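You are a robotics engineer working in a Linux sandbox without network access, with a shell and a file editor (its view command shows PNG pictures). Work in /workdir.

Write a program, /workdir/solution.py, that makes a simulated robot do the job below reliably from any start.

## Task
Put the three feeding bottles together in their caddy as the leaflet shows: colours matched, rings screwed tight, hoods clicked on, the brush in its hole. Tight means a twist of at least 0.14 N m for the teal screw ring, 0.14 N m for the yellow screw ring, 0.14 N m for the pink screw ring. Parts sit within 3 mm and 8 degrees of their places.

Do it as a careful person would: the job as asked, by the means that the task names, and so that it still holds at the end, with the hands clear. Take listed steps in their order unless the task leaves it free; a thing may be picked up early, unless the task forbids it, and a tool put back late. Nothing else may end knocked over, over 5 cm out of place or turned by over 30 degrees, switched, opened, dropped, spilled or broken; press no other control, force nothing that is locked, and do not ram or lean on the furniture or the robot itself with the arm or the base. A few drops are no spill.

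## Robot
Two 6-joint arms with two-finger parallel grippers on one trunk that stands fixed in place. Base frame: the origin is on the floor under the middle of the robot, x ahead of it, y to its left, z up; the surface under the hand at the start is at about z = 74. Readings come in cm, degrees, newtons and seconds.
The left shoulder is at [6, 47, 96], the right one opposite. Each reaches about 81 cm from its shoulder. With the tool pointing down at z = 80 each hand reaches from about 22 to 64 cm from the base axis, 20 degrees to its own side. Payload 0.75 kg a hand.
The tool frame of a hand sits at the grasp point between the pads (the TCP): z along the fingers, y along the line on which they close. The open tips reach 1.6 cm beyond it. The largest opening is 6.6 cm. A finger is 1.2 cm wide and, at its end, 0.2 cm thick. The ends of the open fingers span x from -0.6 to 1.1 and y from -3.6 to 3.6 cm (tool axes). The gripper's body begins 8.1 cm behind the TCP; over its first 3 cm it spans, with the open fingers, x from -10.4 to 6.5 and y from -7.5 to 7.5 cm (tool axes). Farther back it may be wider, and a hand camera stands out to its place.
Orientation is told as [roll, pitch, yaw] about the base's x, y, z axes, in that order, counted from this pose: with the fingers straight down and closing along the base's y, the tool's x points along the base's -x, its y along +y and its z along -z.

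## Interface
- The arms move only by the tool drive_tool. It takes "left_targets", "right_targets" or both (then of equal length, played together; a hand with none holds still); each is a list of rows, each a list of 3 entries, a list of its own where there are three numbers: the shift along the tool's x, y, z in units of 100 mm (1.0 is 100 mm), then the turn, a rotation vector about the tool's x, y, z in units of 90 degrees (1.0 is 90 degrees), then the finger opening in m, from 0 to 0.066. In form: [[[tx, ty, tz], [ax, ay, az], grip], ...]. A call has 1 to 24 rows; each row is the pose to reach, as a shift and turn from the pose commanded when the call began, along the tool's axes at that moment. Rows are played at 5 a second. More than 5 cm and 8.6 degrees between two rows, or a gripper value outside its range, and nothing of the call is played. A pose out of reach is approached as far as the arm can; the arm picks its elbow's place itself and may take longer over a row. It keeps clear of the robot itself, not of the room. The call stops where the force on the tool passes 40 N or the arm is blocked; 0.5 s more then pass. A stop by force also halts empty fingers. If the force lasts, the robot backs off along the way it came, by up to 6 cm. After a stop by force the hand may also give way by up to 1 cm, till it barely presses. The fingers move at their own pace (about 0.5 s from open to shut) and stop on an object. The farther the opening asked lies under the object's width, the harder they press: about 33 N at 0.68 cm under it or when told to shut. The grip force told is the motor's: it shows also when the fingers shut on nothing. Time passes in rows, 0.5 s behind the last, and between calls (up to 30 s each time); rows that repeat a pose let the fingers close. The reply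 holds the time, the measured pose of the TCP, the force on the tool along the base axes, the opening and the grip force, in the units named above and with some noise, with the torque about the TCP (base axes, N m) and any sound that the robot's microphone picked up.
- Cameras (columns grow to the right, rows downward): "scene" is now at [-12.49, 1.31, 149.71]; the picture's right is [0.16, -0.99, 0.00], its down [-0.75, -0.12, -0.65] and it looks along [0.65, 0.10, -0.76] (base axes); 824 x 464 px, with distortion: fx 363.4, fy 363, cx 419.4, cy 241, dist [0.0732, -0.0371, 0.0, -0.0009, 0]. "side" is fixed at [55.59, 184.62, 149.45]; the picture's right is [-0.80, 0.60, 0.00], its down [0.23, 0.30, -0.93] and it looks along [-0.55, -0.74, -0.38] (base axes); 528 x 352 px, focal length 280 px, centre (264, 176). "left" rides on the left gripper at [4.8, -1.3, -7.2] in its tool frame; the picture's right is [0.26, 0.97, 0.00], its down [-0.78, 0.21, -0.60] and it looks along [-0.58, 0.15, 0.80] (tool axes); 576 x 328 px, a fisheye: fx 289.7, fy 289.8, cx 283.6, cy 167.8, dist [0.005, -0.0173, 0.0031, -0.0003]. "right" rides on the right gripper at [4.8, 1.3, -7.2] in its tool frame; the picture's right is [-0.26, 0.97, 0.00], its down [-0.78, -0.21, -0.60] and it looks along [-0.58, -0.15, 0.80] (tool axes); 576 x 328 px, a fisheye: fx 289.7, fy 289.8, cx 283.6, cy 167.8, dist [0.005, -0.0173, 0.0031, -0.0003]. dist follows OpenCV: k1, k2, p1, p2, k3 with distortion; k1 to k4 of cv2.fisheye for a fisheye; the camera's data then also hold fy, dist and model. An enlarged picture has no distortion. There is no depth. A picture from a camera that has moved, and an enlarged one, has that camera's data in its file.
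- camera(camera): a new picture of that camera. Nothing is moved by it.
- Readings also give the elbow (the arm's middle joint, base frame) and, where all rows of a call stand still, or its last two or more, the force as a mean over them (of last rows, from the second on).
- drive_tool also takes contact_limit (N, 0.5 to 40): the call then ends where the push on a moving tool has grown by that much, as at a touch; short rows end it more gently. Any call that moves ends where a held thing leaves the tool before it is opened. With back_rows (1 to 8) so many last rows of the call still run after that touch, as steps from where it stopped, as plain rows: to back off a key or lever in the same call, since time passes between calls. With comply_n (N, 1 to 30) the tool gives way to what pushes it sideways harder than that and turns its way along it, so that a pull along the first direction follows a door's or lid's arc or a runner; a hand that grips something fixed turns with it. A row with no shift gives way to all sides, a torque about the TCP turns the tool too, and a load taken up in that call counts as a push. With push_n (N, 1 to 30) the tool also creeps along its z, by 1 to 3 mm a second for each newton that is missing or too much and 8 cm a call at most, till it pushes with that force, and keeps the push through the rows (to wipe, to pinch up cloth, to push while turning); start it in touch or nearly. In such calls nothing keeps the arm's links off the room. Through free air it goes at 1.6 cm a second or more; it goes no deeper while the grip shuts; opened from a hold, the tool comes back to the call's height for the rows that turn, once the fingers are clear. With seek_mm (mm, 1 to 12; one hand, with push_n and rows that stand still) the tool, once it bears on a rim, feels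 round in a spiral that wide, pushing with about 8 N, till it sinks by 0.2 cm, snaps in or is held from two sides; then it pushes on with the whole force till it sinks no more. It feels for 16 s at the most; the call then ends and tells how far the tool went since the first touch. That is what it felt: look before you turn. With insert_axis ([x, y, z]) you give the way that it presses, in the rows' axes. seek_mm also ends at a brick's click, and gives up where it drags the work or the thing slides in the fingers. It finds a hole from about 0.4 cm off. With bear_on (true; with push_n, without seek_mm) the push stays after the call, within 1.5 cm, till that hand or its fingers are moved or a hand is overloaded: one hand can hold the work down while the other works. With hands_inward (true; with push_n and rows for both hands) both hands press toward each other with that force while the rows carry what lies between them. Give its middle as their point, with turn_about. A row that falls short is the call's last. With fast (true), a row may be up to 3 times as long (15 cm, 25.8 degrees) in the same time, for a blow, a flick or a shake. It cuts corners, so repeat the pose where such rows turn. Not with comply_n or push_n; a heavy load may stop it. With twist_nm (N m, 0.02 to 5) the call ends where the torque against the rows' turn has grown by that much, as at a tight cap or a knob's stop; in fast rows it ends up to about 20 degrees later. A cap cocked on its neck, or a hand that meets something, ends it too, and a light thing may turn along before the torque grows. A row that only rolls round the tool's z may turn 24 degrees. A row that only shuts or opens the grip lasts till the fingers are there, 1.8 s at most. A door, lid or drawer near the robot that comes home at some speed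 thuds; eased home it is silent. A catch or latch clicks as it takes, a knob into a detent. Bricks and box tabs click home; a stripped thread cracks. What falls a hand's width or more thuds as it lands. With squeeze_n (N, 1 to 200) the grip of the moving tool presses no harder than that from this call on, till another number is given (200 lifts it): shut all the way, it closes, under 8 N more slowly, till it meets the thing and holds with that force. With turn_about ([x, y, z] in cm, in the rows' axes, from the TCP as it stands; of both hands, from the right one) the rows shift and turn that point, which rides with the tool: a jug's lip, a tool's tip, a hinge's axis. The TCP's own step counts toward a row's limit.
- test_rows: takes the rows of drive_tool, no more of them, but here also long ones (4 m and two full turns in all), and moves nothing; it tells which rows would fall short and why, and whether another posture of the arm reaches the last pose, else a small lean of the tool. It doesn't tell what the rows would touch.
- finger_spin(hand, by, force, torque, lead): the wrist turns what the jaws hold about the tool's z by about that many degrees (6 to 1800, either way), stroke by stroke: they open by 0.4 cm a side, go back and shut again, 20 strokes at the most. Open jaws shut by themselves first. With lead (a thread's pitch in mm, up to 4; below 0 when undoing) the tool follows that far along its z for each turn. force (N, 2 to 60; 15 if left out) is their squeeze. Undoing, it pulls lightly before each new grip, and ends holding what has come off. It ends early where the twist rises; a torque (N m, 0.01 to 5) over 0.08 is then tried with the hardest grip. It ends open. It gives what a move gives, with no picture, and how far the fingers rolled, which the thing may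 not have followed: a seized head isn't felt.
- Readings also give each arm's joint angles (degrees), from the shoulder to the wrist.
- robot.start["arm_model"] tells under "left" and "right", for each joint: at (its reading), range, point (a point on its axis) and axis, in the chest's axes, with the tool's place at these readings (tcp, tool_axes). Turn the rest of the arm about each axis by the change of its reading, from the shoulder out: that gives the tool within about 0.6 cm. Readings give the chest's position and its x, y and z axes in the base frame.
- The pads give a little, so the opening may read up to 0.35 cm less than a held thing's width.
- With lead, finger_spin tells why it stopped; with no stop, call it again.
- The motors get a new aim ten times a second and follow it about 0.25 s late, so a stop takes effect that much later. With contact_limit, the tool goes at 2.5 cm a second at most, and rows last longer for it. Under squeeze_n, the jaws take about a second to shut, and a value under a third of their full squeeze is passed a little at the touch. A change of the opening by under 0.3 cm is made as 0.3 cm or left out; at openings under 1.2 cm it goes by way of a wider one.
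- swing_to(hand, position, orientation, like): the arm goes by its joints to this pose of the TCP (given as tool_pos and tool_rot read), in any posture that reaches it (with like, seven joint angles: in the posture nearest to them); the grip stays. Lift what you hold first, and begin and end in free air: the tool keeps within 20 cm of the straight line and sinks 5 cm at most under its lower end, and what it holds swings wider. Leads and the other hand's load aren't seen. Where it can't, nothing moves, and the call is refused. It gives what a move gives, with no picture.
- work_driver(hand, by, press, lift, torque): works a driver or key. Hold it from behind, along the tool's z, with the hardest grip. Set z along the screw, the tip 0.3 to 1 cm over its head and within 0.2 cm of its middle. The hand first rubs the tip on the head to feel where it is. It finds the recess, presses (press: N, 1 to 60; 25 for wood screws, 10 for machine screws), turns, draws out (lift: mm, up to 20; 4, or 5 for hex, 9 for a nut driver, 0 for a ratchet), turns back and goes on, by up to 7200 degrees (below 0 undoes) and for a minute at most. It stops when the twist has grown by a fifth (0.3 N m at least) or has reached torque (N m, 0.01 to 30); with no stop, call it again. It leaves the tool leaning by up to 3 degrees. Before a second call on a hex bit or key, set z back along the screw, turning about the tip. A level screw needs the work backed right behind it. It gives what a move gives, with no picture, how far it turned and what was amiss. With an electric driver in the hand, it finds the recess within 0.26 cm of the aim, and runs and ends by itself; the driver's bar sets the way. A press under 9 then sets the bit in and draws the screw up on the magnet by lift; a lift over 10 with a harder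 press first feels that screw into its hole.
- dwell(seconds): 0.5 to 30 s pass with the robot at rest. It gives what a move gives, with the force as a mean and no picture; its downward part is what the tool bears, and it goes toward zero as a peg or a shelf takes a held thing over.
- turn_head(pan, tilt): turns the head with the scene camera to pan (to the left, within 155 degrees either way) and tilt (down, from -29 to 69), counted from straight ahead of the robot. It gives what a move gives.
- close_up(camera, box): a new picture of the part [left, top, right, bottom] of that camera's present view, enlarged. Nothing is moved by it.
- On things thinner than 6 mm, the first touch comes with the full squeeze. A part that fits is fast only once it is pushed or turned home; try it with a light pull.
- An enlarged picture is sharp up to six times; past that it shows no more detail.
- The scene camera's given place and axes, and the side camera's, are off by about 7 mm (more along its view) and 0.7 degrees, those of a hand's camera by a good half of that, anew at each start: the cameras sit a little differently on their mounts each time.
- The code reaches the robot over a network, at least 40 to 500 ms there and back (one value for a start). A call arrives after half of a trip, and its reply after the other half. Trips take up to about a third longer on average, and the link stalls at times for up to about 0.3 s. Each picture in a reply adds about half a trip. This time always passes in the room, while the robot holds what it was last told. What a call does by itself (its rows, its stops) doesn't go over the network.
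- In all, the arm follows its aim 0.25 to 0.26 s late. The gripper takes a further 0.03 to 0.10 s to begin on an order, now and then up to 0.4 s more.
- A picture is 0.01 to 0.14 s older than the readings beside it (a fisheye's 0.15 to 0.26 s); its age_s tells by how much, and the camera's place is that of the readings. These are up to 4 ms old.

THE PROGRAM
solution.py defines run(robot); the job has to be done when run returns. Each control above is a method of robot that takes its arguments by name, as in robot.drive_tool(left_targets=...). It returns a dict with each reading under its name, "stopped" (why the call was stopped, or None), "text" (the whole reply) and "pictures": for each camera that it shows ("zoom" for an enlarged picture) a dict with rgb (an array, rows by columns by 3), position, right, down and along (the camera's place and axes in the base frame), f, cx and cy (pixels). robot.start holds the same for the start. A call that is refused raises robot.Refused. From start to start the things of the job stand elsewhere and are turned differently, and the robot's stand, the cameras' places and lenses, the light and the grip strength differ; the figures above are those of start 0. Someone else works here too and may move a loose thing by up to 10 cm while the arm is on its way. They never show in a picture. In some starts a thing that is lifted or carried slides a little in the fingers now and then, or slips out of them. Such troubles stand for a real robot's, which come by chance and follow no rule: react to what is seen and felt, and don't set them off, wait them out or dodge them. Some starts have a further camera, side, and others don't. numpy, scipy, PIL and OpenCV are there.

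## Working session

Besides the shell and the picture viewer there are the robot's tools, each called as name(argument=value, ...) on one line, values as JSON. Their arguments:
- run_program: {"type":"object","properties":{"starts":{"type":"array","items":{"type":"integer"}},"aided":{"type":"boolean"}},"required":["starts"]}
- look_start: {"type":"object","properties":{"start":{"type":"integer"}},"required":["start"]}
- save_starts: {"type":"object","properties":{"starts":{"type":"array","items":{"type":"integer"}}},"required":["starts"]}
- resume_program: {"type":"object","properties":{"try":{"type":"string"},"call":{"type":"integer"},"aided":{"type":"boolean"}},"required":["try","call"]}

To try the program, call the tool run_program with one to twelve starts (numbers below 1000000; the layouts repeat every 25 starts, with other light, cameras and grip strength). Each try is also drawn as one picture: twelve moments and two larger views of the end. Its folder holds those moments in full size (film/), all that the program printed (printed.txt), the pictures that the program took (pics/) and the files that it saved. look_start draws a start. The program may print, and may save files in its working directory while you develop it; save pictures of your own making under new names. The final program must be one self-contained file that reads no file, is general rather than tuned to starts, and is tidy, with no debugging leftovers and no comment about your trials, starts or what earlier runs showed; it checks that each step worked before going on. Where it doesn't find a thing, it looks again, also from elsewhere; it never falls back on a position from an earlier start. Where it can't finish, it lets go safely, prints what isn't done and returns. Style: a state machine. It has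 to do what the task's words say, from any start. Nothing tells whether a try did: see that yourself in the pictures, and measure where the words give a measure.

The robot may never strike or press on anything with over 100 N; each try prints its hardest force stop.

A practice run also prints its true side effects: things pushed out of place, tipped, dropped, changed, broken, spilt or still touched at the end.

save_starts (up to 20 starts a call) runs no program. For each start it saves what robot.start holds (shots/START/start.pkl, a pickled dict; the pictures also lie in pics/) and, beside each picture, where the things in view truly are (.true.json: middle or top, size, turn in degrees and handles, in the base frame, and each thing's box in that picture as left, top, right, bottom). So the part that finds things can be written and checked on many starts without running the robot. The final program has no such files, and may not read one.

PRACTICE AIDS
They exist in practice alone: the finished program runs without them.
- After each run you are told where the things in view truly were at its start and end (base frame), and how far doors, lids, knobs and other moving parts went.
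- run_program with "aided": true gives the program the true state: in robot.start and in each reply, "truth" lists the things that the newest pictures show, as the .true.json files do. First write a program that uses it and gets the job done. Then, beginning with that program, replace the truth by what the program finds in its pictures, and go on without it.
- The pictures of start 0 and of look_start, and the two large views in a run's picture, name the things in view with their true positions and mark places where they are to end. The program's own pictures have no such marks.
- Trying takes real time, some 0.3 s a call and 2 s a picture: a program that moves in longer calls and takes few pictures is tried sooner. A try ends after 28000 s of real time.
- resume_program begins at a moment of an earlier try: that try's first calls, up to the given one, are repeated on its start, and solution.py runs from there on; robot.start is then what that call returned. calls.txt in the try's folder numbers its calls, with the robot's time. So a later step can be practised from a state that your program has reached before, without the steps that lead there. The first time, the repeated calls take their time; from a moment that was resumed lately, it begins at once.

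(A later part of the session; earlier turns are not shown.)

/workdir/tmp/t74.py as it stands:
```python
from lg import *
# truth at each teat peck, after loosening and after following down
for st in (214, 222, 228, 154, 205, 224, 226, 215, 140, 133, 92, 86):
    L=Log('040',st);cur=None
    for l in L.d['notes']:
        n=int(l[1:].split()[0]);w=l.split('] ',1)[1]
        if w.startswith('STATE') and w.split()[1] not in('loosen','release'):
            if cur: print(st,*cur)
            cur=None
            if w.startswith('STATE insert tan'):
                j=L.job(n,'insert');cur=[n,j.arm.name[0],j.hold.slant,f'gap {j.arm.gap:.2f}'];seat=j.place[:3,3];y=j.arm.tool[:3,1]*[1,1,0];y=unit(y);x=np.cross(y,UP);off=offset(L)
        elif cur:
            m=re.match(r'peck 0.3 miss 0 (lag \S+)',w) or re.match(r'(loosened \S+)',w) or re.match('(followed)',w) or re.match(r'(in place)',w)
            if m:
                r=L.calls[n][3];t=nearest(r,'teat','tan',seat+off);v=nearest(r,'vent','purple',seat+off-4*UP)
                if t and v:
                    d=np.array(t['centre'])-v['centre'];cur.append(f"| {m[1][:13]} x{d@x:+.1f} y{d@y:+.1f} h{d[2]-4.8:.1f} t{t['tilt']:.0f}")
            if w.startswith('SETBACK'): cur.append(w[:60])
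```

run_program(starts=[214,222,228,154,205,224,226,215,140,133,92,86], aided=true)

```text
start 214: the program ran to its end; ended at 1104 s after 588 calls; force stops 0; side effects: none; picture: runs/040_start214/film.png
truly, at the start (base frame, cm): teal feeding bottle middle [48.3, 48.6, 79.4], turned -76.0 degrees; vent tube middle [43.8, 24.1, 76.3], turned 165.0 degrees; bottle teat middle [30.3, 30.3, 76.6], turned 151.0 degrees; yellow feeding bottle middle [71.9, 39.7, 76.7], turned -91.0 degrees; vent tube middle [30.2, 23.2, 77.7], turned 28.0 degrees; bottle teat middle [49.7, 38.4, 77.0], turned 95.0 degrees; pink feeding bottle middle [33.8, 39.3, 80.4], turned -25.0 degrees; vent tube middle [60.8, 29.9, 76.3], turned 142.0 degrees; bottle teat middle [29.8, -0.8, 76.5], turned 106.0 degrees; teat brush middle [38.5, -3.0, 80.9], turned -90.0 degrees; teal screw ring middle [59.5, -18.9, 76.3], turned -158.0 degrees; teal teat hood middle [56.0, -30.1, 76.1], turned 169.0 degrees; yellow screw ring middle [32.0, -19.3, 76.3], turned 180.0 degrees; yellow teat hood middle [43.2, -14.1, 77.1], turned 86.0 degrees; pink screw ring middle [45.6, -31.9, 75.3], turned 16.0 degrees; pink teat hood middle [68.1, -17.4, 76.1], turned -151.0 degrees
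truly, at the end (base frame, cm): teal feeding bottle middle [53.5, 20.2, 81.1], turned 55.0 degrees; vent tube middle [53.5, 11.7, 84.0], turned 113.0 degrees; bottle teat middle [53.5, 11.7, 88.8], turned -48.0 degrees; yellow feeding bottle middle [53.5, 11.7, 81.1], turned -99.0 degrees; vent tube middle [53.6, 20.2, 84.0], turned -102.0 degrees; bottle teat middle [53.5, 20.2, 88.8], turned -122.0 degrees; pink feeding bottle middle [53.6, 3.3, 81.1], turned 154.0 degrees; vent tube middle [53.6, 3.3, 84.0], turned 159.0 degrees; bottle teat middle [53.5, 3.2, 88.8], turned -112.0 degrees; teat brush middle [38.5, -3.0, 80.9], turned -90.0 degrees; teal screw ring middle [59.5, -18.9, 76.3], turned -158.0 degrees; teal teat hood middle [56.0, -30.1, 76.1], turned 169.0 degrees; yellow screw ring middle [32.0, -19.3, 76.3], turned 179.0 degrees; yellow teat hood middle [43.2, -14.1, 77.1], turned 86.0 degrees; pink screw ring middle [45.6, -31.9, 75.3], turned 16.0 degrees; pink teat hood middle [68.1, -17.4, 76.1], turned -151.0 degrees
Setback: the left arm was stopped: stopped in row 4 (left hand): the held thing left the tool; the commanded pose is now the measured one
Setback: the caddy is not where it was
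Setback: the tan teat is not in the hand
calls 588 time 1104 cpu 112 views 143 rss 270

start 222: the program ran to its end; ended at 1035 s after 583 calls; force stops 0; side effects: none; picture: runs/040_start222/film.png
truly, at the start (base frame, cm): teal feeding bottle middle [48.9, 28.8, 80.4], turned -10.0 degrees; vent tube middle [31.0, 6.9, 77.7], turned 33.0 degrees; bottle teat middle [38.5, 7.5, 77.0], turned -90.0 degrees; yellow feeding bottle middle [73.1, 26.4, 76.6], turned -86.0 degrees; vent tube middle [38.8, 15.6, 76.3], turned -67.0 degrees; bottle teat middle [40.3, 23.0, 77.0], turned 179.0 degrees; pink feeding bottle middle [36.8, 34.0, 79.4], turned 99.0 degrees; vent tube middle [61.6, -5.6, 76.3], turned -4.0 degrees; bottle teat middle [51.1, 18.8, 77.0], turned 63.0 degrees; teat brush middle [38.5, -18.0, 80.9], turned -90.0 degrees; teal screw ring middle [66.8, -39.7, 75.9], turned 24.0 degrees; teal teat hood middle [33.6, -33.5, 77.1], turned -83.0 degrees; yellow screw ring middle [42.3, -46.6, 75.3], turned -10.0 degrees; yellow teat hood middle [52.4, -37.2, 77.1], turned -177.0 degrees; pink screw ring middle [43.9, -29.6, 76.3], turned -7.0 degrees; pink teat hood middle [62.8, -23.9, 77.1], turned -13.0 degrees
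truly, at the end (base frame, cm): teal feeding bottle middle [53.7, 5.2, 81.1], turned -159.0 degrees; vent tube middle [53.7, 5.2, 84.0], turned 50.0 degrees; bottle teat middle [53.7, -3.0, 88.8], turned -110.0 degrees; yellow feeding bottle middle [53.6, -3.1, 81.1], turned -34.0 degrees; vent tube middle [53.6, -3.1, 84.0], turned 112.0 degrees; bottle teat middle [53.6, -11.8, 88.8], turned -60.0 degrees; pink feeding bottle middle [53.5, -11.8, 81.1], turned 1.0 degrees; vent tube middle [53.6, -11.8, 84.0], turned 88.0 degrees; bottle teat middle [53.7, 5.2, 88.8], turned 143.0 degrees; teat brush middle [38.5, -18.0, 80.9], turned -90.0 degrees; teal screw ring middle [66.8, -39.7, 75.9], turned 24.0 degrees; teal teat hood middle [33.6, -33.5, 77.1], turned -83.0 degrees; yellow screw ring middle [42.3, -46.6, 75.3], turned -10.0 degrees; yellow teat hood middle [52.4, -37.2, 77.1], turned -177.0 degrees; pink screw ring middle [43.9, -29.6, 76.3], turned -7.0 degrees; pink teat hood middle [62.8, -23.9, 77.1], turned -13.0 degrees
Setback: the tan teat is not in the hand
calls 583 time 1035 cpu 135 views 140 rss 298

start 228: the program ran to its end; ended at 935 s after 497 calls; force stops 0; side effects: none; picture: runs/040_start228/film.png
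truly, at the start (base frame, cm): teal feeding bottle middle [49.5, 44.0, 79.4], turned 25.0 degrees; vent tube middle [49.8, -0.4, 76.3], turned -174.0 degrees; bottle teat middle [48.9, 9.8, 77.0], turned 135.0 degrees; yellow feeding bottle middle [66.6, 49.2, 76.6], turned -179.0 degrees; vent tube middle [40.3, 43.3, 77.7], turned 120.0 degrees; bottle teat middle [34.9, 14.2, 76.5], turned 66.0 degrees; pink feeding bottle middle [37.6, 34.8, 80.4], turned -76.0 degrees; vent tube middle [59.7, 41.2, 77.7], turned -15.0 degrees; bottle teat middle [56.8, -17.4, 77.0], turned 11.0 degrees; teat brush middle [43.5, -8.0, 80.9], turned -90.0 degrees; teal screw ring middle [68.6, -10.2, 76.3], turned 82.0 degrees; teal teat hood middle [37.7, -33.0, 76.7], turned 162.0 degrees; yellow screw ring middle [45.5, -24.5, 76.3], turned -88.0 degrees; yellow teat hood middle [37.9, -23.0, 77.1], turned -43.0 degrees; pink screw ring middle [53.2, -35.7, 75.3], turned 25.0 degrees; pink teat hood middle [72.7, -30.8, 76.1], turned 168.0 degrees
truly, at the end (base frame, cm): teal feeding bottle middle [58.6, 15.3, 81.1], turned 162.0 degrees; vent tube middle [58.6, -1.7, 84.0], turned 66.0 degrees; bottle teat middle [58.5, 6.7, 88.8], turned 135.0 degrees; yellow feeding bottle middle [58.6, 6.8, 81.1], turned 42.0 degrees; vent tube middle [58.5, 6.7, 84.0], turned -115.0 degrees; bottle teat middle [58.6, 15.3, 88.8], turned 76.0 degrees; pink feeding bottle middle [58.6, -1.6, 81.1], turned 86.0 degrees; vent tube middle [58.5, 15.3, 84.0], turned -43.0 degrees; bottle teat middle [58.5, -1.7, 88.8], turned -63.0 degrees; teat brush middle [43.5, -8.0, 80.9], turned -90.0 degrees; teal screw ring middle [68.6, -10.2, 76.3], turned 82.0 degrees; teal teat hood middle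 [37.7, -33.0, 76.7], turned 162.0 degrees; yellow screw ring middle [45.5, -24.5, 76.3], turned -87.0 degrees; yellow teat hood middle [37.9, -23.0, 77.1], turned -43.0 degrees; pink screw ring middle [53.2, -35.7, 75.3], turned 25.0 degrees; pink teat hood middle [72.7, -30.8, 76.1], turned 168.0 degrees
Setback: the tan teat is not in the hand
calls 497 time 935 cpu 81 views 121 rss 269

start 154: the program ran to its end; ended at 1048 s after 572 calls; force stops 0; side effects: none; picture: runs/040_start154/film.png
truly, at the start (base frame, cm): teal feeding bottle middle [45.6, 38.0, 80.4], turned 2.0 degrees; vent tube middle [36.7, 42.8, 77.7], turned 151.0 degrees; bottle teat middle [30.1, -0.7, 76.6], turned 108.0 degrees; yellow feeding bottle middle [74.5, 30.0, 76.6], turned -95.0 degrees; vent tube middle [45.6, 31.1, 76.3], turned -84.0 degrees; bottle teat middle [42.9, 13.3, 77.0], turned 162.0 degrees; pink feeding bottle middle [32.2, 29.9, 80.4], turned -14.0 degrees; vent tube middle [62.8, 13.6, 76.3], turned 151.0 degrees; bottle teat middle [32.6, -21.1, 77.0], turned 9.0 degrees; teat brush middle [38.5, -8.0, 80.9], turned -90.0 degrees; teal screw ring middle [66.4, -29.3, 75.9], turned 172.0 degrees; teal teat hood middle [39.0, -34.3, 76.1], turned 39.0 degrees; yellow screw ring middle [34.0, -14.4, 76.3], turned -90.0 degrees; yellow teat hood middle [48.9, -31.2, 77.1], turned 101.0 degrees; pink screw ring middle [40.3, -2.1, 76.3], turned -76.0 degrees; pink teat hood middle [65.3, -21.2, 76.9], turned 170.0 degrees
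truly, at the end (base frame, cm): teal feeding bottle middle [53.7, 15.2, 81.1], turned -175.0 degrees; vent tube middle [53.6, 6.8, 84.0], turned -33.0 degrees; bottle teat middle [53.6, -1.7, 88.8], turned -21.0 degrees; yellow feeding bottle middle [53.6, 6.8, 81.1], turned -16.0 degrees; vent tube middle [53.7, 15.2, 84.0], turned 141.0 degrees; bottle teat middle [53.8, 15.2, 88.8], turned 50.0 degrees; pink feeding bottle middle [53.6, -1.7, 81.1], turned -132.0 degrees; vent tube middle [53.6, -1.7, 84.0], turned 107.0 degrees; bottle teat middle [53.6, 6.8, 88.8], turned -112.0 degrees; teat brush middle [38.5, -8.0, 80.9], turned -90.0 degrees; teal screw ring middle [66.4, -29.3, 75.9], turned 172.0 degrees; teal teat hood middle [39.0, -34.3, 76.1], turned 39.0 degrees; yellow screw ring middle [34.0, -14.4, 76.3], turned -90.0 degrees; yellow teat hood middle [48.9, -31.2, 77.1], turned 101.0 degrees; pink screw ring middle [40.3, -2.1, 76.3], turned -76.0 degrees; pink teat hood middle [65.4, -21.2, 76.9], turned 169.0 degrees
Setback: the tan teat is not in the hand
Setback: the left arm was stopped: stopped in row 2 (left hand): the held thing left the tool; the commanded pose is now the measured one
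calls 572 time 1048 cpu 106 views 135 rss 269

start 205: the program ran to its end; ended at 1054 s after 546 calls; force stops 0; side effects: none; picture: runs/040_start205/film.png
truly, at the start (base frame, cm): teal feeding bottle middle [51.1, 18.9, 80.4], turned 141.0 degrees; vent tube middle [30.6, 1.2, 75.7], turned 100.0 degrees; bottle teat middle [40.9, -0.5, 77.0], turned -13.0 degrees; yellow feeding bottle middle [72.4, 35.6, 76.7], turned -67.0 degrees; vent tube middle [30.2, 22.7, 77.7], turned -34.0 degrees; bottle teat middle [46.1, -34.2, 77.0], turned 2.0 degrees; pink feeding bottle middle [42.4, 7.9, 80.4], turned 39.0 degrees; vent tube middle [58.3, 30.9, 75.8], turned -21.0 degrees; bottle teat middle [31.6, -26.5, 77.0], turned 134.0 degrees; teat brush middle [38.5, -18.0, 80.9], turned -90.0 degrees; teal screw ring middle [55.8, -26.5, 76.3], turned 47.0 degrees; teal teat hood middle [41.3, -44.7, 76.1], turned 114.0 degrees; yellow screw ring middle [38.6, -34.0, 76.3], turned 11.0 degrees; yellow teat hood middle [29.2, -11.4, 76.5], turned 68.0 degrees; pink screw ring middle [54.7, -45.0, 75.3], turned -63.0 degrees; pink teat hood middle [68.3, -36.9, 76.1], turned -90.0 degrees
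truly, at the end (base frame, cm): teal feeding bottle middle [53.7, 5.3, 81.1], turned -135.0 degrees; vent tube middle [53.6, -3.3, 84.0], turned -168.0 degrees; bottle teat middle [53.7, 5.3, 88.8], turned -2.0 degrees; yellow feeding bottle middle [53.6, -3.2, 81.1], turned -137.0 degrees; vent tube middle [53.7, 5.3, 84.0], turned 119.0 degrees; bottle teat middle [53.6, -11.7, 88.8], turned 7.0 degrees; pink feeding bottle middle [53.6, -11.7, 81.1], turned 17.0 degrees; vent tube middle [53.6, -11.7, 84.0], turned 38.0 degrees; bottle teat middle [53.6, -3.3, 88.8], turned 14.0 degrees; teat brush middle [38.5, -18.0, 80.9], turned -90.0 degrees; teal screw ring middle [55.8, -26.5, 76.3], turned 47.0 degrees; teal teat hood middle [41.3, -44.7, 76.1], turned 114.0 degrees; yellow screw ring middle [38.6, -34.0, 76.3], turned 11.0 degrees; yellow teat hood middle [29.2, -11.4, 76.5], turned 68.0 degrees; pink screw ring middle [54.7, -45.0, 75.3], turned -63.0 degrees; pink teat hood middle [68.3, -36.9, 76.1], turned -90.0 degrees
Setback: the tan teat is not where it was
Setback: the tan teat is not in the hand
calls 546 time 1054 cpu 131 views 135 rss 332

start 224: the program ran to its end; ended at 812 s after 471 calls; force stops 0; side effects: none; picture: runs/040_start224/film.png
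truly, at the start (base frame, cm): teal feeding bottle middle [44.9, 32.8, 80.4], turned 12.0 degrees; vent tube middle [40.6, 40.0, 77.7], turned 91.0 degrees; bottle teat middle [31.9, 15.0, 77.0], turned -140.0 degrees; yellow feeding bottle middle [63.2, 5.9, 80.4], turned 4.0 degrees; vent tube middle [40.7, -6.0, 76.3], turned 136.0 degrees; bottle teat middle [32.9, -6.7, 77.0], turned -74.0 degrees; pink feeding bottle middle [31.8, 26.5, 80.4], turned -133.0 degrees; vent tube middle [65.5, 28.3, 77.7], turned -115.0 degrees; bottle teat middle [29.6, 1.3, 76.5], turned -33.0 degrees; teat brush middle [38.5, -13.0, 80.9], turned -90.0 degrees; teal screw ring middle [58.5, -23.0, 76.3], turned -90.0 degrees; teal teat hood middle [48.9, -21.3, 77.1], turned -126.0 degrees; yellow screw ring middle [43.5, -13.5, 76.3], turned 178.0 degrees; yellow teat hood middle [37.6, -40.3, 76.1], turned 59.0 degrees; pink screw ring middle [50.1, -41.8, 75.3], turned 13.0 degrees; pink teat hood middle [53.4, -33.7, 77.1], turned 120.0 degrees
truly, at the end (base frame, cm): teal feeding bottle middle [53.6, 10.4, 81.1], turned -167.0 degrees; vent tube middle [53.6, 1.8, 84.0], turned -151.0 degrees; bottle teat middle [53.5, 10.3, 88.8], turned 65.0 degrees; yellow feeding bottle middle [53.6, 1.8, 81.1], turned -5.0 degrees; vent tube middle [53.7, -6.6, 84.0], turned 58.0 degrees; bottle teat middle [53.7, -6.7, 88.8], turned 59.0 degrees; pink feeding bottle middle [53.7, -6.6, 81.1], turned 40.0 degrees; vent tube middle [53.6, 10.3, 84.0], turned -136.0 degrees; bottle teat middle [53.6, 1.7, 88.8], turned 28.0 degrees; teat brush middle [38.5, -13.0, 80.9], turned -90.0 degrees; teal screw ring middle [58.5, -23.0, 76.3], turned -90.0 degrees; teal teat hood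 middle [48.9, -21.3, 77.1], turned -126.0 degrees; yellow screw ring middle [43.5, -13.5, 76.3], turned 178.0 degrees; yellow teat hood middle [37.6, -40.3, 76.1], turned 59.0 degrees; pink screw ring middle [50.1, -41.8, 75.3], turned 13.0 degrees; pink teat hood middle [53.4, -33.7, 77.1], turned 120.0 degrees
calls 471 time 812 cpu 94 views 119 rss 290

start 226: the program ran to its end; ended at 865 s after 494 calls; force stops 0; side effects: none; picture: runs/040_start226/film.png
truly, at the start (base frame, cm): teal feeding bottle middle [49.6, 29.4, 80.4], turned -151.0 degrees; vent tube middle [43.7, 36.8, 76.3], turned 117.0 degrees; bottle teat middle [38.4, 1.1, 77.0], turned -165.0 degrees; yellow feeding bottle middle [61.2, 39.9, 80.4], turned -54.0 degrees; vent tube middle [35.8, 35.6, 75.8], turned 118.0 degrees; bottle teat middle [50.0, -3.5, 77.0], turned 94.0 degrees; pink feeding bottle middle [45.4, 45.4, 79.4], turned -90.0 degrees; vent tube middle [67.9, 24.7, 76.3], turned -24.0 degrees; bottle teat middle [45.6, 6.1, 77.0], turned -73.0 degrees; teat brush middle [43.5, -8.0, 80.9], turned -90.0 degrees; teal screw ring middle [61.9, -15.9, 76.3], turned 113.0 degrees; teal teat hood middle [45.6, -33.4, 76.7], turned 94.0 degrees; yellow screw ring middle [37.9, -8.6, 76.3], turned 165.0 degrees; yellow teat hood middle [43.2, -17.5, 77.1], turned 68.0 degrees; pink screw ring middle [35.5, 9.4, 76.1], turned -36.0 degrees; pink teat hood middle [62.1, -30.6, 77.1], turned 88.0 degrees
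truly, at the end (base frame, cm): teal feeding bottle middle [58.6, 15.3, 81.1], turned 69.0 degrees; vent tube middle [58.6, 15.3, 84.0], turned 48.0 degrees; bottle teat middle [58.6, -1.7, 88.8], turned -98.0 degrees; yellow feeding bottle middle [58.5, 6.9, 81.1], turned -101.0 degrees; vent tube middle [58.6, -1.7, 84.0], turned 34.0 degrees; bottle teat middle [58.5, 6.8, 88.8], turned 102.0 degrees; pink feeding bottle middle [58.6, -1.7, 81.1], turned 37.0 degrees; vent tube middle [58.5, 6.8, 84.0], turned 8.0 degrees; bottle teat middle [58.6, 15.3, 88.8], turned -61.0 degrees; teat brush middle [43.5, -8.0, 80.9], turned -90.0 degrees; teal screw ring middle [61.9, -15.9, 76.3], turned 113.0 degrees; teal teat hood middle [45.6, -33.4, 76.7], turned 94.0 degrees; yellow screw ring middle [37.9, -8.6, 76.3], turned 165.0 degrees; yellow teat hood middle [43.2, -17.5, 77.1], turned 68.0 degrees; pink screw ring middle [35.5, 9.4, 76.1], turned -36.0 degrees; pink teat hood middle [62.1, -30.6, 77.1], turned 88.0 degrees
calls 494 time 865 cpu 98 views 122 rss 269

start 215: the program ran to its end; ended at 1230 s after 695 calls; force stops 0; side effects: none; picture: runs/040_start215/film.png
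truly, at the start (base frame, cm): teal feeding bottle middle [31.9, 33.8, 80.4], turned 157.0 degrees; vent tube middle [41.3, 21.7, 76.3], turned -35.0 degrees; bottle teat middle [33.3, 22.8, 77.0], turned -116.0 degrees; yellow feeding bottle middle [58.7, 26.9, 80.4], turned 82.0 degrees; vent tube middle [42.2, 37.9, 77.7], turned -46.0 degrees; bottle teat middle [47.4, -25.4, 77.0], turned 166.0 degrees; pink feeding bottle middle [39.8, 9.5, 80.4], turned 38.0 degrees; vent tube middle [67.5, 30.2, 77.7], turned 111.0 degrees; bottle teat middle [29.8, -2.5, 76.5], turned -15.0 degrees; teat brush middle [38.5, -13.0, 80.9], turned -90.0 degrees; teal screw ring middle [62.7, -5.4, 76.3], turned 43.0 degrees; teal teat hood middle [35.5, -36.3, 77.1], turned -57.0 degrees; yellow screw ring middle [39.7, -4.6, 76.3], turned 43.0 degrees; yellow teat hood middle [37.3, -25.1, 77.1], turned 0.0 degrees; pink screw ring middle [30.6, -14.1, 76.1], turned -93.0 degrees; pink teat hood middle [59.3, -35.7, 77.1], turned -54.0 degrees
truly, at the end (base frame, cm): teal feeding bottle middle [53.6, 10.3, 81.1], turned -73.0 degrees; vent tube middle [53.6, -6.7, 84.0], turned -1.0 degrees; bottle teat middle [33.3, 22.8, 77.0], turned -116.0 degrees; yellow feeding bottle middle [53.2, 2.2, 81.4], turned 68.0 degrees; vent tube middle [53.6, 10.4, 84.0], turned 129.0 degrees; bottle teat middle [52.3, 2.9, 89.0], turned 66.0 degrees; pink feeding bottle middle [53.6, -6.7, 81.1], turned 19.0 degrees; vent tube middle [52.8, 2.5, 84.3], turned 92.0 degrees; bottle teat middle [53.6, -6.8, 88.8], turned -161.0 degrees; teat brush middle [38.5, -13.0, 80.9], turned -90.0 degrees; teal screw ring middle [36.5, 3.0, 76.3], turned 5.0 degrees; teal teat hood middle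 [35.5, -36.3, 77.1], turned -57.0 degrees; yellow screw ring middle [44.0, 3.3, 76.3], turned 42.0 degrees; yellow teat hood middle [37.3, -25.1, 77.1], turned 0.0 degrees; pink screw ring middle [30.6, -14.1, 76.1], turned -93.0 degrees; pink teat hood middle [59.3, -35.7, 77.1], turned -54.0 degrees
Setback: the tan teat does not sit in its place
Setback: the purple vent has come out of its place
Not done: purple vent, tan teat, tan teat, teal ring, yellow ring, pink ring, teal hood, yellow hood, pink hood, orange brush
calls 695 time 1230 cpu 120 views 184 rss 290

start 140: the program ran to its end; ended at 961 s after 537 calls; force stops 0; side effects: none; picture: runs/040_start140/film.png
truly, at the start (base frame, cm): teal feeding bottle middle [31.9, 33.8, 80.4], turned 157.0 degrees; vent tube middle [41.3, 21.7, 76.3], turned -35.0 degrees; bottle teat middle [33.3, 22.8, 77.0], turned -116.0 degrees; yellow feeding bottle middle [58.7, 26.9, 80.4], turned 82.0 degrees; vent tube middle [42.2, 37.9, 77.7], turned -46.0 degrees; bottle teat middle [47.4, -25.4, 77.0], turned 166.0 degrees; pink feeding bottle middle [39.8, 9.5, 80.4], turned 38.0 degrees; vent tube middle [67.5, 30.2, 77.7], turned 111.0 degrees; bottle teat middle [29.8, -2.5, 76.5], turned -15.0 degrees; teat brush middle [38.5, -13.0, 80.9], turned -90.0 degrees; teal screw ring middle [62.7, -5.4, 76.3], turned 43.0 degrees; teal teat hood middle [35.5, -36.3, 77.1], turned -57.0 degrees; yellow screw ring middle [39.7, -4.6, 76.3], turned 43.0 degrees; yellow teat hood middle [37.3, -25.1, 77.1], turned 0.0 degrees; pink screw ring middle [30.6, -14.1, 76.1], turned -93.0 degrees; pink teat hood middle [59.3, -35.7, 77.1], turned -54.0 degrees
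truly, at the end (base frame, cm): teal feeding bottle middle [53.5, 10.4, 81.1], turned -9.0 degrees; vent tube middle [53.5, 10.5, 84.0], turned 13.0 degrees; bottle teat middle [53.5, 10.5, 88.8], turned 32.0 degrees; yellow feeding bottle middle [53.5, 1.9, 81.1], turned 76.0 degrees; vent tube middle [53.5, 1.8, 84.0], turned 123.0 degrees; bottle teat middle [53.5, 1.8, 88.8], turned 58.0 degrees; pink feeding bottle middle [53.7, -6.7, 81.1], turned 16.0 degrees; vent tube middle [53.6, -6.8, 84.0], turned -73.0 degrees; bottle teat middle [53.6, -6.8, 88.8], turned -159.0 degrees; teat brush middle [38.5, -13.0, 80.9], turned -90.0 degrees; teal screw ring middle [36.4, 3.0, 76.3], turned 23.0 degrees; teal teat hood middle [35.5, -36.3, 77.1], turned -57.0 degrees; yellow screw ring middle [39.7, -4.6, 76.3], turned 43.0 degrees; yellow teat hood middle [37.3, -25.1, 77.1], turned 0.0 degrees; pink screw ring middle [30.6, -14.1, 76.1], turned -93.0 degrees; pink teat hood middle [59.3, -35.7, 77.1], turned -54.0 degrees
Setback: the fingers missed the purple vent
calls 537 time 961 cpu 134 views 130 rss 325

start 133: the program ran to its end; ended at 1038 s after 591 calls; force stops 0; side effects: none; picture: runs/040_start133/film.png
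truly, at the start (base frame, cm): teal feeding bottle middle [42.6, 38.2, 79.4], turned 54.0 degrees; vent tube middle [30.4, 12.0, 75.7], turned 126.0 degrees; bottle teat middle [41.8, 23.9, 77.0], turned -50.0 degrees; yellow feeding bottle middle [71.7, 25.6, 76.6], turned -90.0 degrees; vent tube middle [44.1, 0.4, 76.3], turned 175.0 degrees; bottle teat middle [44.1, -9.6, 77.0], turned 53.0 degrees; pink feeding bottle middle [33.1, 35.2, 80.4], turned 87.0 degrees; vent tube middle [66.1, 33.3, 77.7], turned 154.0 degrees; bottle teat middle [43.9, 9.3, 77.0], turned 71.0 degrees; teat brush middle [38.5, -13.0, 80.9], turned -90.0 degrees; teal screw ring middle [57.4, -22.7, 76.3], turned -11.0 degrees; teal teat hood middle [30.3, -26.2, 76.8], turned -71.0 degrees; yellow screw ring middle [30.6, 1.8, 76.1], turned -38.0 degrees; yellow teat hood middle [43.9, -32.9, 77.1], turned -5.0 degrees; pink screw ring middle [31.6, -34.2, 76.3], turned -86.0 degrees; pink teat hood middle [67.0, -28.5, 76.6], turned 3.0 degrees
truly, at the end (base frame, cm): teal feeding bottle middle [53.5, 10.4, 81.1], turned -173.0 degrees; vent tube middle [53.6, -6.6, 84.0], turned 52.0 degrees; bottle teat middle [53.5, 1.8, 88.8], turned 81.0 degrees; yellow feeding bottle middle [53.5, 1.7, 81.1], turned -5.0 degrees; vent tube middle [53.6, 1.7, 84.0], turned 129.0 degrees; bottle teat middle [53.6, -6.6, 88.8], turned -69.0 degrees; pink feeding bottle middle [53.6, -6.7, 81.1], turned -63.0 degrees; vent tube middle [53.5, 10.4, 84.0], turned 128.0 degrees; bottle teat middle [53.5, 10.4, 88.8], turned -29.0 degrees; teat brush middle [38.5, -13.0, 80.9], turned -90.0 degrees; teal screw ring middle [57.4, -22.7, 76.3], turned -11.0 degrees; teal teat hood middle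 [30.3, -26.2, 76.8], turned -71.0 degrees; yellow screw ring middle [30.6, 1.8, 76.1], turned -38.0 degrees; yellow teat hood middle [43.9, -32.9, 77.1], turned -5.0 degrees; pink screw ring middle [31.6, -34.2, 76.3], turned -86.0 degrees; pink teat hood middle [67.0, -28.5, 76.6], turned 3.0 degrees
Setback: the tan teat is not in the hand
Setback: the tan teat is not in the hand
calls 591 time 1038 cpu 125 views 141 rss 320

start 92: the program ran to its end; ended at 821 s after 472 calls; force stops 0; side effects: none; picture: runs/040_start92/film.png
truly, at the start (base frame, cm): teal feeding bottle middle [42.0, 43.4, 79.4], turned 174.0 degrees; vent tube middle [30.9, 29.0, 77.7], turned 1.0 degrees; bottle teat middle [30.3, 36.7, 76.7], turned 98.0 degrees; yellow feeding bottle middle [60.4, 38.4, 80.4], turned 83.0 degrees; vent tube middle [47.2, 31.5, 76.3], turned -113.0 degrees; bottle teat middle [33.1, -8.8, 77.0], turned 124.0 degrees; pink feeding bottle middle [38.7, 33.6, 80.4], turned 119.0 degrees; vent tube middle [56.1, 29.3, 76.3], turned 176.0 degrees; bottle teat middle [35.3, 0.1, 77.0], turned 20.0 degrees; teat brush middle [38.5, -8.0, 80.9], turned -90.0 degrees; teal screw ring middle [58.7, -28.6, 76.3], turned 129.0 degrees; teal teat hood middle [36.3, -36.8, 76.1], turned -103.0 degrees; yellow screw ring middle [37.0, 15.4, 76.3], turned -34.0 degrees; yellow teat hood middle [50.4, -29.5, 77.1], turned 26.0 degrees; pink screw ring middle [48.0, -18.0, 76.3], turned -90.0 degrees; pink teat hood middle [67.2, -22.6, 76.1], turned -89.0 degrees
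truly, at the end (base frame, cm): teal feeding bottle middle [53.6, 15.3, 81.1], turned -58.0 degrees; vent tube middle [53.7, 15.3, 84.0], turned 156.0 degrees; bottle teat middle [53.7, 15.4, 88.8], turned -113.0 degrees; yellow feeding bottle middle [53.6, 6.8, 81.1], turned 124.0 degrees; vent tube middle [53.6, 6.8, 84.0], turned 1.0 degrees; bottle teat middle [53.6, -1.7, 88.8], turned -139.0 degrees; pink feeding bottle middle [53.6, -1.6, 81.1], turned -65.0 degrees; vent tube middle [53.6, -1.6, 84.0], turned 57.0 degrees; bottle teat middle [53.7, 6.9, 88.8], turned 38.0 degrees; teat brush middle [38.5, -8.0, 80.9], turned -90.0 degrees; teal screw ring middle [58.7, -28.6, 76.3], turned 129.0 degrees; teal teat hood middle [36.3, -36.8, 76.1], turned -103.0 degrees; yellow screw ring middle [37.0, 15.4, 76.3], turned -34.0 degrees; yellow teat hood middle [50.4, -29.5, 77.1], turned 26.0 degrees; pink screw ring middle [48.0, -18.0, 76.3], turned -90.0 degrees; pink teat hood middle [67.2, -22.6, 76.1], turned -89.0 degrees
calls 472 time 821 cpu 78 views 115 rss 292

start 86: the program ran to its end; ended at 1010 s after 575 calls; force stops 0; side effects: none; picture: runs/040_start86/film.png
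truly, at the start (base frame, cm): teal feeding bottle middle [53.7, 44.8, 76.7], turned -175.0 degrees; vent tube middle [35.8, 28.6, 77.7], turned 83.0 degrees; bottle teat middle [43.1, 31.7, 77.0], turned -141.0 degrees; yellow feeding bottle middle [67.3, 28.2, 80.4], turned 88.0 degrees; vent tube middle [46.5, 12.8, 76.3], turned -169.0 degrees; bottle teat middle [54.2, -19.2, 77.0], turned -6.0 degrees; pink feeding bottle middle [44.9, 40.6, 79.4], turned -49.0 degrees; vent tube middle [68.1, 14.6, 76.3], turned -25.0 degrees; bottle teat middle [47.2, -1.3, 77.0], turned 5.0 degrees; teat brush middle [43.5, -13.0, 80.9], turned -90.0 degrees; teal screw ring middle [72.2, -34.8, 75.3], turned -167.0 degrees; teal teat hood middle [45.8, -30.5, 77.1], turned 115.0 degrees; yellow screw ring middle [50.2, -39.2, 75.3], turned 18.0 degrees; yellow teat hood middle [36.0, -37.1, 76.6], turned 158.0 degrees; pink screw ring middle [37.4, -14.4, 76.3], turned -150.0 degrees; pink teat hood middle [68.8, -19.0, 77.1], turned 87.0 degrees
truly, at the end (base frame, cm): teal feeding bottle middle [58.6, 10.4, 81.1], turned 56.0 degrees; vent tube middle [58.6, 10.4, 84.0], turned -128.0 degrees; bottle teat middle [58.7, 10.3, 88.8], turned -7.0 degrees; yellow feeding bottle middle [58.5, 1.8, 81.1], turned 116.0 degrees; vent tube middle [58.5, 1.8, 84.0], turned 11.0 degrees; bottle teat middle [58.5, -6.7, 88.8], turned -92.0 degrees; pink feeding bottle middle [58.6, -6.7, 81.1], turned 56.0 degrees; vent tube middle [58.5, -6.7, 84.0], turned 88.0 degrees; bottle teat middle [58.5, 1.8, 88.8], turned 10.0 degrees; teat brush middle [43.5, -13.0, 80.9], turned -90.0 degrees; teal screw ring middle [72.2, -34.8, 75.3], turned -167.0 degrees; teal teat hood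 middle [45.8, -30.5, 77.1], turned 115.0 degrees; yellow screw ring middle [50.2, -39.2, 75.3], turned 18.0 degrees; yellow teat hood middle [35.9, -37.1, 76.6], turned 158.0 degrees; pink screw ring middle [37.4, -14.4, 76.3], turned -150.0 degrees; pink teat hood middle [68.8, -19.0, 77.1], turned 87.0 degrees
Setback: the tan teat does not sit in its place
calls 575 time 1010 cpu 137 views 140 rss 307
```

```bash
cd /workdir/tmp; export OMP_NUM_THREADS=1 OPENBLAS_NUM_THREADS=1; sed -i "s/for st in (217.*/for st in (214, 222, 228, 154, 205, 224, 226, 215, 140, 133, 92, 86):/; s/Log('039'/Log('040'/" t74.py; python3 t74.py | sed 's/ | followed[^|]*//' | cut -c1-260; for s in 214 222 228 154 205 133; do grep -B3 "SETBACK" ../runs/040_start$s/notes.txt | grep -v STATE | cut -c1-170 | sed "s/^/$s /"; done
```

```text
214 502 l 15 gap 2.48 | lag 0.46 x+0.4 y-0.0 h0.7 t8 | loosened 3.49 x+0.3 y+0.4 h0.3 t13| in place x-0.1 y-0.0 h-0.0 t0
214 537 l 25 gap 2.56 | lag 0.36 x+0.3 y-0.0 h0.6 t4 | loosened 3.28 x+0.0 y+0.0 h-0.0 t0| in place x-0.0 y-0.1 h-0.0 t0
214 572 l 25 gap 2.63 | lag 0.62 x+0.1 y+0.3 h0.8 t3 | loosened 3.28 x+0.0 y+0.0 h-0.0 t0| in place x+0.0 y+0.0 h-0.0 t0
222 497 l 35 gap 2.48 | lag 0.54 x+0.0 y+0.0 h0.7 t0 | loosened 3.26 x+0.0 y+0.0 h-0.0 t0| in place x+0.0 y+0.0 h-0.0 t0
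222 532 r 25 gap 2.65 | lag 0.28 x-0.3 y-0.0 h0.7 t7 | loosened 3.25 x+0.0 y+0.0 h-0.0 t0| in place x+0.1 y+0.0 h-0.0 t0
222 566 l 55 gap 2.63 | lag 0.45 x+0.1 y-0.0 h0.6 t1 | loosened 3.22 x+0.0 y+0.0 h-0.0 t0| in place x+0.0 y+0.0 h-0.0 t0
228 388 r 35 gap 2.63 | lag 0.57 x+0.1 y-0.1 h0.6 t0 | loosened 3.24 x-0.1 y-0.1 h-0.0 t0| in place x-0.1 y+0.1 h-0.0 t0
228 423 l 25 gap 2.50 | lag -0.44 x+0.0 y+0.0 h-0.0 t0 | loosened 3.31 x+0.0 y+0.0 h-0.1 t0| in place x+0.0 y+0.0 h-0.0 t0
228 482 l 15 gap 2.64 | lag -0.08 x-0.3 y+0.1 h0.2 t7 | loosened 3.24 x+0.1 y+0.1 h-0.0 t0| in place x+0.1 y+0.1 h-0.0 t0
154 413 r 25 gap 2.62 | lag 0.31 x+0.3 y+0.1 h0.7 t6 | loosened 3.25 x-0.1 y+0.1 h-0.0 t0| in place x-0.1 y+0.1 h-0.0 t0
154 519 l 35 gap 2.52 | lag 0.52 x-0.1 y-0.1 h0.7 t1 | loosened 3.3 x+0.1 y+0.1 h-0.0 t0| in place x+0.1 y+0.1 h-0.0 t0
154 555 r 45 gap 2.62 | lag 0.31 x+0.1 y-0.0 h0.6 t1 | loosened 3.21 x+0.0 y+0.0 h-0.0 t0| in place x+0.0 y+0.0 h-0.0 t0
205 434 r 15 gap 2.64 | lag 0.50 x+0.1 y-0.2 h0.6 t3 | loosened 3.27 x+0.0 y+0.0 h-0.0 t0| in place x+0.0 y+0.0 h-0.0 t0
205 496 r 35 gap 2.64 | lag 0.55 x+0.2 y+0.1 h0.6 t3 | loosened 3.24 x-0.1 y+0.1 h-0.0 t0| in place x+0.0 y+0.0 h-0.0 t0
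205 531 l 25 gap 2.55 | lag 0.61 x+0.1 y-0.0 h0.6 t2 | loosened 3.24 x+0.0 y+0.0 h-0.0 t0| in place x+0.0 y+0.0 h-0.0 t0
224 392 r 25 gap 2.54 | lag 0.51 x+0.1 y-0.1 h0.7 t3 | loosened 3.23 x-0.1 y-0.1 h-0.0 t0| in place x-0.1 y-0.1 h-0.0 t0
224 424 l 25 gap 2.64 | lag 0.42 x+0.4 y-0.0 h0.7 t9 | loosened 3.23 x+0.0 y+0.0 h-0.0 t0| in place x-0.1 y-0.1 h-0.0 t0
224 456 l 25 gap 2.59 | lag 0.02 x+0.1 y-0.0 h0.1 t4 | loosened 3.3 x+0.0 y+0.0 h-0.0 t0| in place x+0.1 y-0.1 h-0.0 t0
226 403 r 35 gap 2.59 | lag 0.71 x+0.2 y-0.5 h0.9 t1 | lag 0.41 x+0.6 y+0.1 h0.5 t10 | loosened 3.28 x-0.1 y+0.1 h-0.0 t0| in place x+0.0 y+0.0 h-0.0 t0
226 444 l 35 gap 2.63 | lag 0.48 x+0.3 y-0.0 h0.7 t6 | loosened 3.24 x+0.0 y+0.0 h-0.0 t0| in place x+0.0 y+0.0 h-0.0 t0
226 479 l 25 gap 2.66 | lag 0.25 x-0.1 y+0.0 h0.7 t3 | loosened 3.24 x+0.0 y+0.0 h-0.0 t0| in place x+0.0 y+0.0 h-0.0 t0
215 400 r 25 gap 2.48 | lag 0.71 x+0.3 y-0.5 h0.8 t7 | lag 0.53 x+0.4 y+0.1 h0.6 t9 | loosened 3.29 x-0.1 y+0.1 h-0.0 t0| in place x-0.1 y-0.1 h-0.0 t0
215 442 r 35 gap 2.48 | lag 0.64 x+0.4 y+0.1 h0.8 t7 | loosened 3.25 x-0.1 y+0.0 h-0.0 t0| in place x-0.0 y+0.6 h-0.1 t8 | in place x-0.0 y+0.6 h-0.1 t8 SETBACK the tan teat does not sit in its place
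140 445 r 25 gap 2.61 | lag -0.08 x-0.1 y-0.0 h0.0 t2 | loosened 3.24 x+0.0 y+0.0 h-0.0 t0| in place x-0.1 y-0.1 h-0.0 t0
140 481 r 35 gap 2.65 | lag 0.39 x+0.4 y+0.0 h0.6 t11 | loosened 3.24 x+0.0 y+0.0 h-0.0 t0| in place x+0.0 y+0.0 h-0.0 t0
140 520 l 25 gap 2.61 | lag 0.35 x+0.4 y-0.0 h0.7 t10 | loosened 3.24 x+0.0 y+0.0 h-0.0 t0| in place x+0.0 y+0.0 h-0.0 t0
133 500 l 35 gap 2.44 | lag 0.63 x+0.5 y+0.0 h0.7 t10 | loosened 3.23 x+0.0 y+0.0 h-0.0 t0| in place x+0.0 y+0.0 h-0.0 t0
133 539 r 15 gap 2.44 | lag 0.65 x+0.1 y-0.2 h0.8 t1 | loosened 3.24 x+0.0 y+0.0 h-0.0 t0| in place x+0.0 y+0.0 h-0.0 t0
133 575 l 25 gap 2.44 | lag 0.01 x+0.1 y+0.0 h0.2 t7 | loosened 3.25 x-0.1 y-0.0 h-0.0 t0| in place x-0.1 y-0.0 h-0.0 t0
92 381 r 25 gap 2.43 | lag 0.44 x+0.0 y+0.0 h0.7 t0 | loosened 3.3 x-0.1 y-0.1 h-0.0 t0| in place x-0.1 y-0.1 h-0.0 t0
92 416 l 25 gap 2.46 | lag 0.63 x+0.1 y-0.1 h0.8 t1 | loosened 3.24 x-0.1 y+0.1 h-0.0 t0| in place x+0.0 y+0.1 h-0.0 t0
92 450 l 25 gap 2.46 | lag 0.67 x+0.1 y-0.0 h0.7 t2 | lag 0.65 x+0.1 y-0.0 h0.7 t1 | loosened 3.24 x+0.0 y+0.0 h-0.0 t0| in place x-0.1 y+0.1 h-0.0 t0
86 421 l 25 gap 2.61 | lag 0.24 x+0.6 y-0.0 h0.5 t16 | loosened 3.3 x+0.9 y+0.0 h0.5 t19| in place x+0.8 y-0.0 h0.5 t19 | in place x+0.8 y-0.0 h0.5 t19 SETBACK the tan teat does not sit in its place
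86 471 l 45 gap 2.82 | lag 0.78 x+0.6 y-0.2 h0.8 t6 | lag 0.88 x+0.5 y+0.1 h0.9 t1 | lag 0.82 x+0.6 y-0.3 h0.9 t3 | lag 0.16 x+0.1 y-0.0 h0.2 t0 | loosened 3.21 x+0.1 y-0.0 h-0.0 t0| in place x+0.1 y-0.0 h-0.0 t0
86 525 r 35 gap 2.58 | lag 0.42 x+0.2 y-0.0 h0.7 t4 | loosened 3.27 x+0.0 y+0.0 h-0.0 t0| in place x+0.0 y+0.0 h-0.0 t0
86 558 l 35 gap 2.58 | lag 0.26 x+0.3 y-0.0 h0.7 t8 | loosened 3.24 x+0.0 y+0.0 h-0.0 t0| in place x+0.0 y+0.0 h-0.0 t0
214 [191 380s] follow yellow bottle [67.46 39.92 76.82] [ 1.   -0.02 -0.01] moved [ 0.02  0.02 -0.  ] share 0.62 cover 0.86 sight 1.00
214 [196 386s] gripped 5.22 of 5.4 [-0.06 -0.09  0.14]
214 [198 390s] SETBACK the left arm was stopped: stopped in row 4 (left hand): the held thing left the tool; the commanded pose is now the measured one
214 --
214 [355 680s] caddy? 55 None
214 [358 684s] caddy? 63 None
214 [358 684s] SETBACK the caddy is not where it was
214 --
214 [452 863s] follow tan teat [50.49 38.47 75.02] [-0.  0.  1.] moved [-0.01 -0.01 -0.  ] share 0.74 cover 0.95 sight 1.00
214 [457 869s] gripped 2.56 of 2.96 [ 0.06  0.02 -0.06]
214 [460 872s] in hand [2.63 0.12 1.56] [-0.82 -0.02 -0.57] moved [ 1.76  0.12 -0.73] 30.6 share 0.03 gap 2.56
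214 [460 872s] SETBACK the tan teat is not in the hand
222 [444 804s] follow tan teat [50.97 19.17 75.01] [0.   0.01 1.  ] moved [-0.  0. -0.] share 0.75 cover 0.96 sight 1.00
222 [451 812s] gripped 2.28 of 2.96 [ 0.18 -0.07  0.02]
222 [454 815s] in hand [ 0.31 -0.2   2.02] [-0.48 -0.02 -0.87] moved [-0.53 -0.2  -0.37] 4.6 share 0.13 gap 2.6
222 [454 815s] SETBACK the tan teat is not in the hand
228 [440 836s] follow tan teat [35.33 14.   74.74] [-0.33  0.    0.94] moved [-0.02 -0.   -0.  ] share 0.76 cover 0.99 sight 1.00
228 [447 845s] gripped 2.6 of 2.96 [ 0.14 -0.24  0.25]
228 [450 848s] in hand [ 1.69 -0.32  4.17] [-0.55  0.   -0.83] moved [ 0.85 -0.32  1.58] 9.0 share 0.54 gap 2.62
228 [450 848s] SETBACK the tan teat is not in the hand
154 [433 804s] follow tan teat [42.7  13.6  75.02] [-0. -0.  1.] moved [ 0.01  0.   -0.01] share 0.80 cover 0.98 sight 1.00
154 [438 810s] gripped 2.6 of 2.96 [ 0.35 -0.32  0.05]
154 [441 814s] in hand [ 2.88 -0.18  3.65] [-0.34 -0.02 -0.94] moved [ 1.44 -0.18  1.5 ] 5.9 share 0.63 gap 2.58
154 [441 814s] SETBACK the tan teat is not in the hand
154 --
154 [468 871s] follow tan teat [42.77 13.49 74.97] [-0.01  0.    1.  ] moved [-0.01 -0.01  0.01] share 0.83 cover 0.97 sight 1.00
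154 [474 879s] gripped 2.69 of 2.96 [-0.05 -0.09 -0.08]
154 [476 881s] SETBACK the left arm was stopped: stopped in row 2 (left hand): the held thing left the tool; the commanded pose is now the measured one
205 [388 762s] follow tan teat [ 46.39 -34.1   75.16] [ 0.01 -0.01  1.  ] moved [-0.13  0.05  0.05] share 0.57 cover 0.90 sight 1.00
205 [391 766s] follow tan teat [ 46.38 -34.09  75.15] [ 0. -0.  1.] moved [-0.02  0.02 -0.02] share 0.31 cover 0.00 sight 1.00
205 [391 766s] SETBACK the tan teat is not where it was
205 --
205 [452 887s] follow tan teat [ 32.08 -26.59  75.18] [-0.01  0.01  1.  ] moved [ 0.  0. -0.] share 0.70 cover 0.91 sight 1.00
205 [458 895s] gripped 2.61 of 2.96 [0.02 0.04 0.01]
205 [461 898s] in hand [ 2.1  -0.19  3.29] [-0.48  0.04 -0.88] moved [ 1.17 -0.19  0.94] 4.8 share 0.09 gap 2.61
205 [461 898s] SETBACK the tan teat is not in the hand
133 [411 739s] follow tan teat [43.9   9.3  75.11] [-0. -0.  1.] moved [0.   0.   0.01] share 0.84 cover 0.99 sight 1.00
133 [418 747s] gripped 2.62 of 2.96 [ 0.03  0.19 -0.14]
133 [421 750s] in hand [2.75 0.   1.53] [-0.65 -0.   -0.76] moved [ 1.95  0.   -0.71] 15.4 share 0.18 gap 2.6
133 [421 750s] SETBACK the tan teat is not in the hand
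133 --
133 [448 804s] follow tan teat [43.95  9.59 75.13] [-0.01  0.    1.  ] moved [-0.   -0.01 -0.01] share 0.83 cover 0.96 sight 1.00
133 [454 810s] gripped 2.26 of 2.96 [-0.   -0.11 -0.06]
133 [457 813s] in hand [ 1.88 -0.16  3.8 ] [-0.32  0.   -0.95] moved [ 1.2  -0.16  1.49] 4.3 share 0.36 gap 2.58
133 [457 813s] SETBACK the tan teat is not in the hand
```

```bash
cd /workdir/runs; grep -n "does not sit" -B24 -A40 040_start215/notes.txt | cut -d- -f2- | cut -c1-190; echo; grep "does not sit" -B14 -A8 040_start86/notes.txt | cut -c1-190
```

```text
[412 727s] followed down [0.04 0.02 0.21]
[412 727s] STATE release tan teat
[416 732s] in place? tan teat [ 0.03 -0.03  0.02] across 0.05 tilt 0.7 share 0.87 cover 1.00 sight 1.00
[416 732s] STATE choose tan teat
[416 732s] move tan teat right 35 0 2.96 hole 1 [54.26  2.13 86.8 ]
[416 732s] STATE inspect tan teat
[420 740s] follow tan teat [ 48.33 -24.98  75.14] [-0.01 -0.01  1.  ] moved [ 0.13  0.19 -0.  ] share 0.81 cover 0.97 sight 0.99
[423 745s] follow tan teat [ 48.3  -25.1   75.22] [ 0.01 -0.02  1.  ] moved [-0.   -0.15  0.08] share 0.69 cover 0.90 sight 1.00
[423 745s] STATE take tan teat
[426 748s] follow tan teat [ 48.29 -25.1   75.22] [ 0.01 -0.02  1.  ] moved [-0.   -0.01  0.  ] share 0.64 cover 0.91 sight 1.00
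[432 755s] gripped 2.48 of 2.96 [-0.02  0.08 -0.15]
[435 758s] in hand [1.1  0.11 2.03] [-0.61 -0.03 -0.79] moved [-0.09  0.11  0.  ] 3.0 share 0.72 gap 2.48
[435 758s] STATE carry tan teat
[439 766s] caddy? 112 [0.01 0.08 0.  ]
[442 769s] in hand [1.1  0.11 2.03] [-0.61 -0.04 -0.79] moved [ 0.01 -0.    0.  ] 0.3 share 0.73 gap 2.48
[442 769s] STATE insert tan teat
[443 772s] line up [-0.05 -0.   -0.06] 0.057069139235679245 0.23873399771607884
[444 773s] peck 0.3 miss 0 lag 0.64 [0.08 0.18 0.94] [-1.0, -0.8, 6.3]
[444 773s] STATE loosen tan teat
[445 775s] loosened 3.25
[446 776s] followed down [0.01 0.05 0.08]
[446 776s] STATE release tan teat
[450 781s] in place? tan teat [ 0. -0. -0.] across 0.00 tilt 0.0 share 0.00 cover 0.39 sight 1.00
[453 786s] in place? tan teat [-0.06  0.09 -0.13] across 0.16 tilt 0.7 share 0.01 cover 0.48 sight 2.00
191:[453 786s] SETBACK the tan teat does not sit in its place
[453 786s] STATE recover tan teat
[456 792s] STATE search tan teat
[462 802s] search tan teat True [52.9   3.22 89.21] lost []
[462 802s] STATE choose tan teat
[462 802s] STATE review tan teat
[469 826s] caddy [array([-0.05, -0.1 , -0.22]), array([-0.14,  0.01, -0.08])]
[469 826s] in place? purple vent [-0.01 -0.02  0.18] across 0.13 tilt 1.5 share 0.42 cover 0.89 sight 1.76
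[469 826s] in place? purple vent [0.04 0.05 0.  ] across 0.07 tilt 0.5 share 0.01 cover 0.08 sight 0.45
[469 826s] SETBACK the purple vent has come out of its place
[469 826s] STATE recover purple vent
[472 833s] STATE search purple vent
[480 850s] search purple vent False False lost ['purple vent']
[480 850s] STATE survey purple vent
[530 934s] lost ['purple vent']
[530 934s] STATE choose purple vent
[530 934s] STATE review purple vent
[538 956s] caddy [array([ 0.04, -0.03, -0.03]), array([-0.05,  0.05,  0.06])]
[538 956s] in place? purple vent [-0.03 -0.02  0.2 ] across 0.15 tilt 1.6 share 0.42 cover 0.88 sight 1.77
[538 956s] in place? yellow bottle [-0.05  0.11  0.56] across 0.42 tilt 7.4 share 0.37 cover 0.83 sight 1.11
[538 956s] in place? tan teat [-0.02 -0.15  0.2 ] across 0.25 tilt 1.3 share 0.48 cover 0.95 sight 2.00
[538 956s] STATE choose purple vent
[538 956s] STATE survey purple vent
[590 1042s] lost ['purple vent']
[590 1042s] STATE choose purple vent
[590 1042s] STATE survey purple vent
[642 1133s] lost ['purple vent']
[642 1133s] STATE choose purple vent
[642 1133s] STATE survey purple vent
[694 1224s] lost ['purple vent']
[694 1224s] STATE choose purple vent
[694 1224s] STATE finish purple vent

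[414 730s] STATE carry tan teat
[418 739s] caddy? 119 [0.07 0.01 0.1 ]
[421 742s] in hand [ 0.85 -0.01  2.5 ] [-0.44  0.01 -0.9 ] moved [ 0.04 -0.03  0.01] 1.5 share 0.81 gap 2.61
[421 742s] STATE insert tan teat
[422 745s] line up [ 0.04  0.12 -0.03] 0.03164028613417713 0.3678793301759248
[423 747s] line up [-0.05 -0.3   0.04] -0.04499476633425559 0.1894368117107064
[424 749s] line up [-0.01  0.11 -0.11] 0.11272097753766275 0.2906858733462125
[425 750s] peck 0.3 miss 0 lag 0.24 [ 0.06 -0.09  0.54] [-3.6, 2.9, 2.9]
[425 750s] STATE loosen tan teat
[426 752s] loosened 3.3
[427 753s] followed down [ 0.1  -0.03  0.33]
[427 753s] STATE release tan teat
[431 758s] in place? tan teat [ 0.24 -0.21  0.29] across 0.43 tilt 0.6 share 0.13 cover 0.75 sight 1.00
[434 764s] in place? tan teat [-0.08 -0.06  0.14] across 0.12 tilt 1.2 share 0.05 cover 0.58 sight 2.00
[434 764s] SETBACK the tan teat does not sit in its place
[434 764s] STATE recover tan teat
[436 767s] STATE search tan teat
[442 779s] search tan teat True [59.27 10.23 89.45] lost []
[442 779s] STATE choose tan teat
[442 779s] STATE review tan teat
[449 800s] caddy [array([-0.13,  0.09,  0.13]), array([ 0.  , -0.08,  0.05])]
[449 800s] in place? purple vent [-0.04  0.05  0.17] across 0.16 tilt 1.1 share 0.28 cover 0.85 sight 0.79
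[449 800s] in place? purple vent [-0.1  -0.03  0.11] across 0.10 tilt 0.8 share 0.42 cover 0.93 sight 1.67
```

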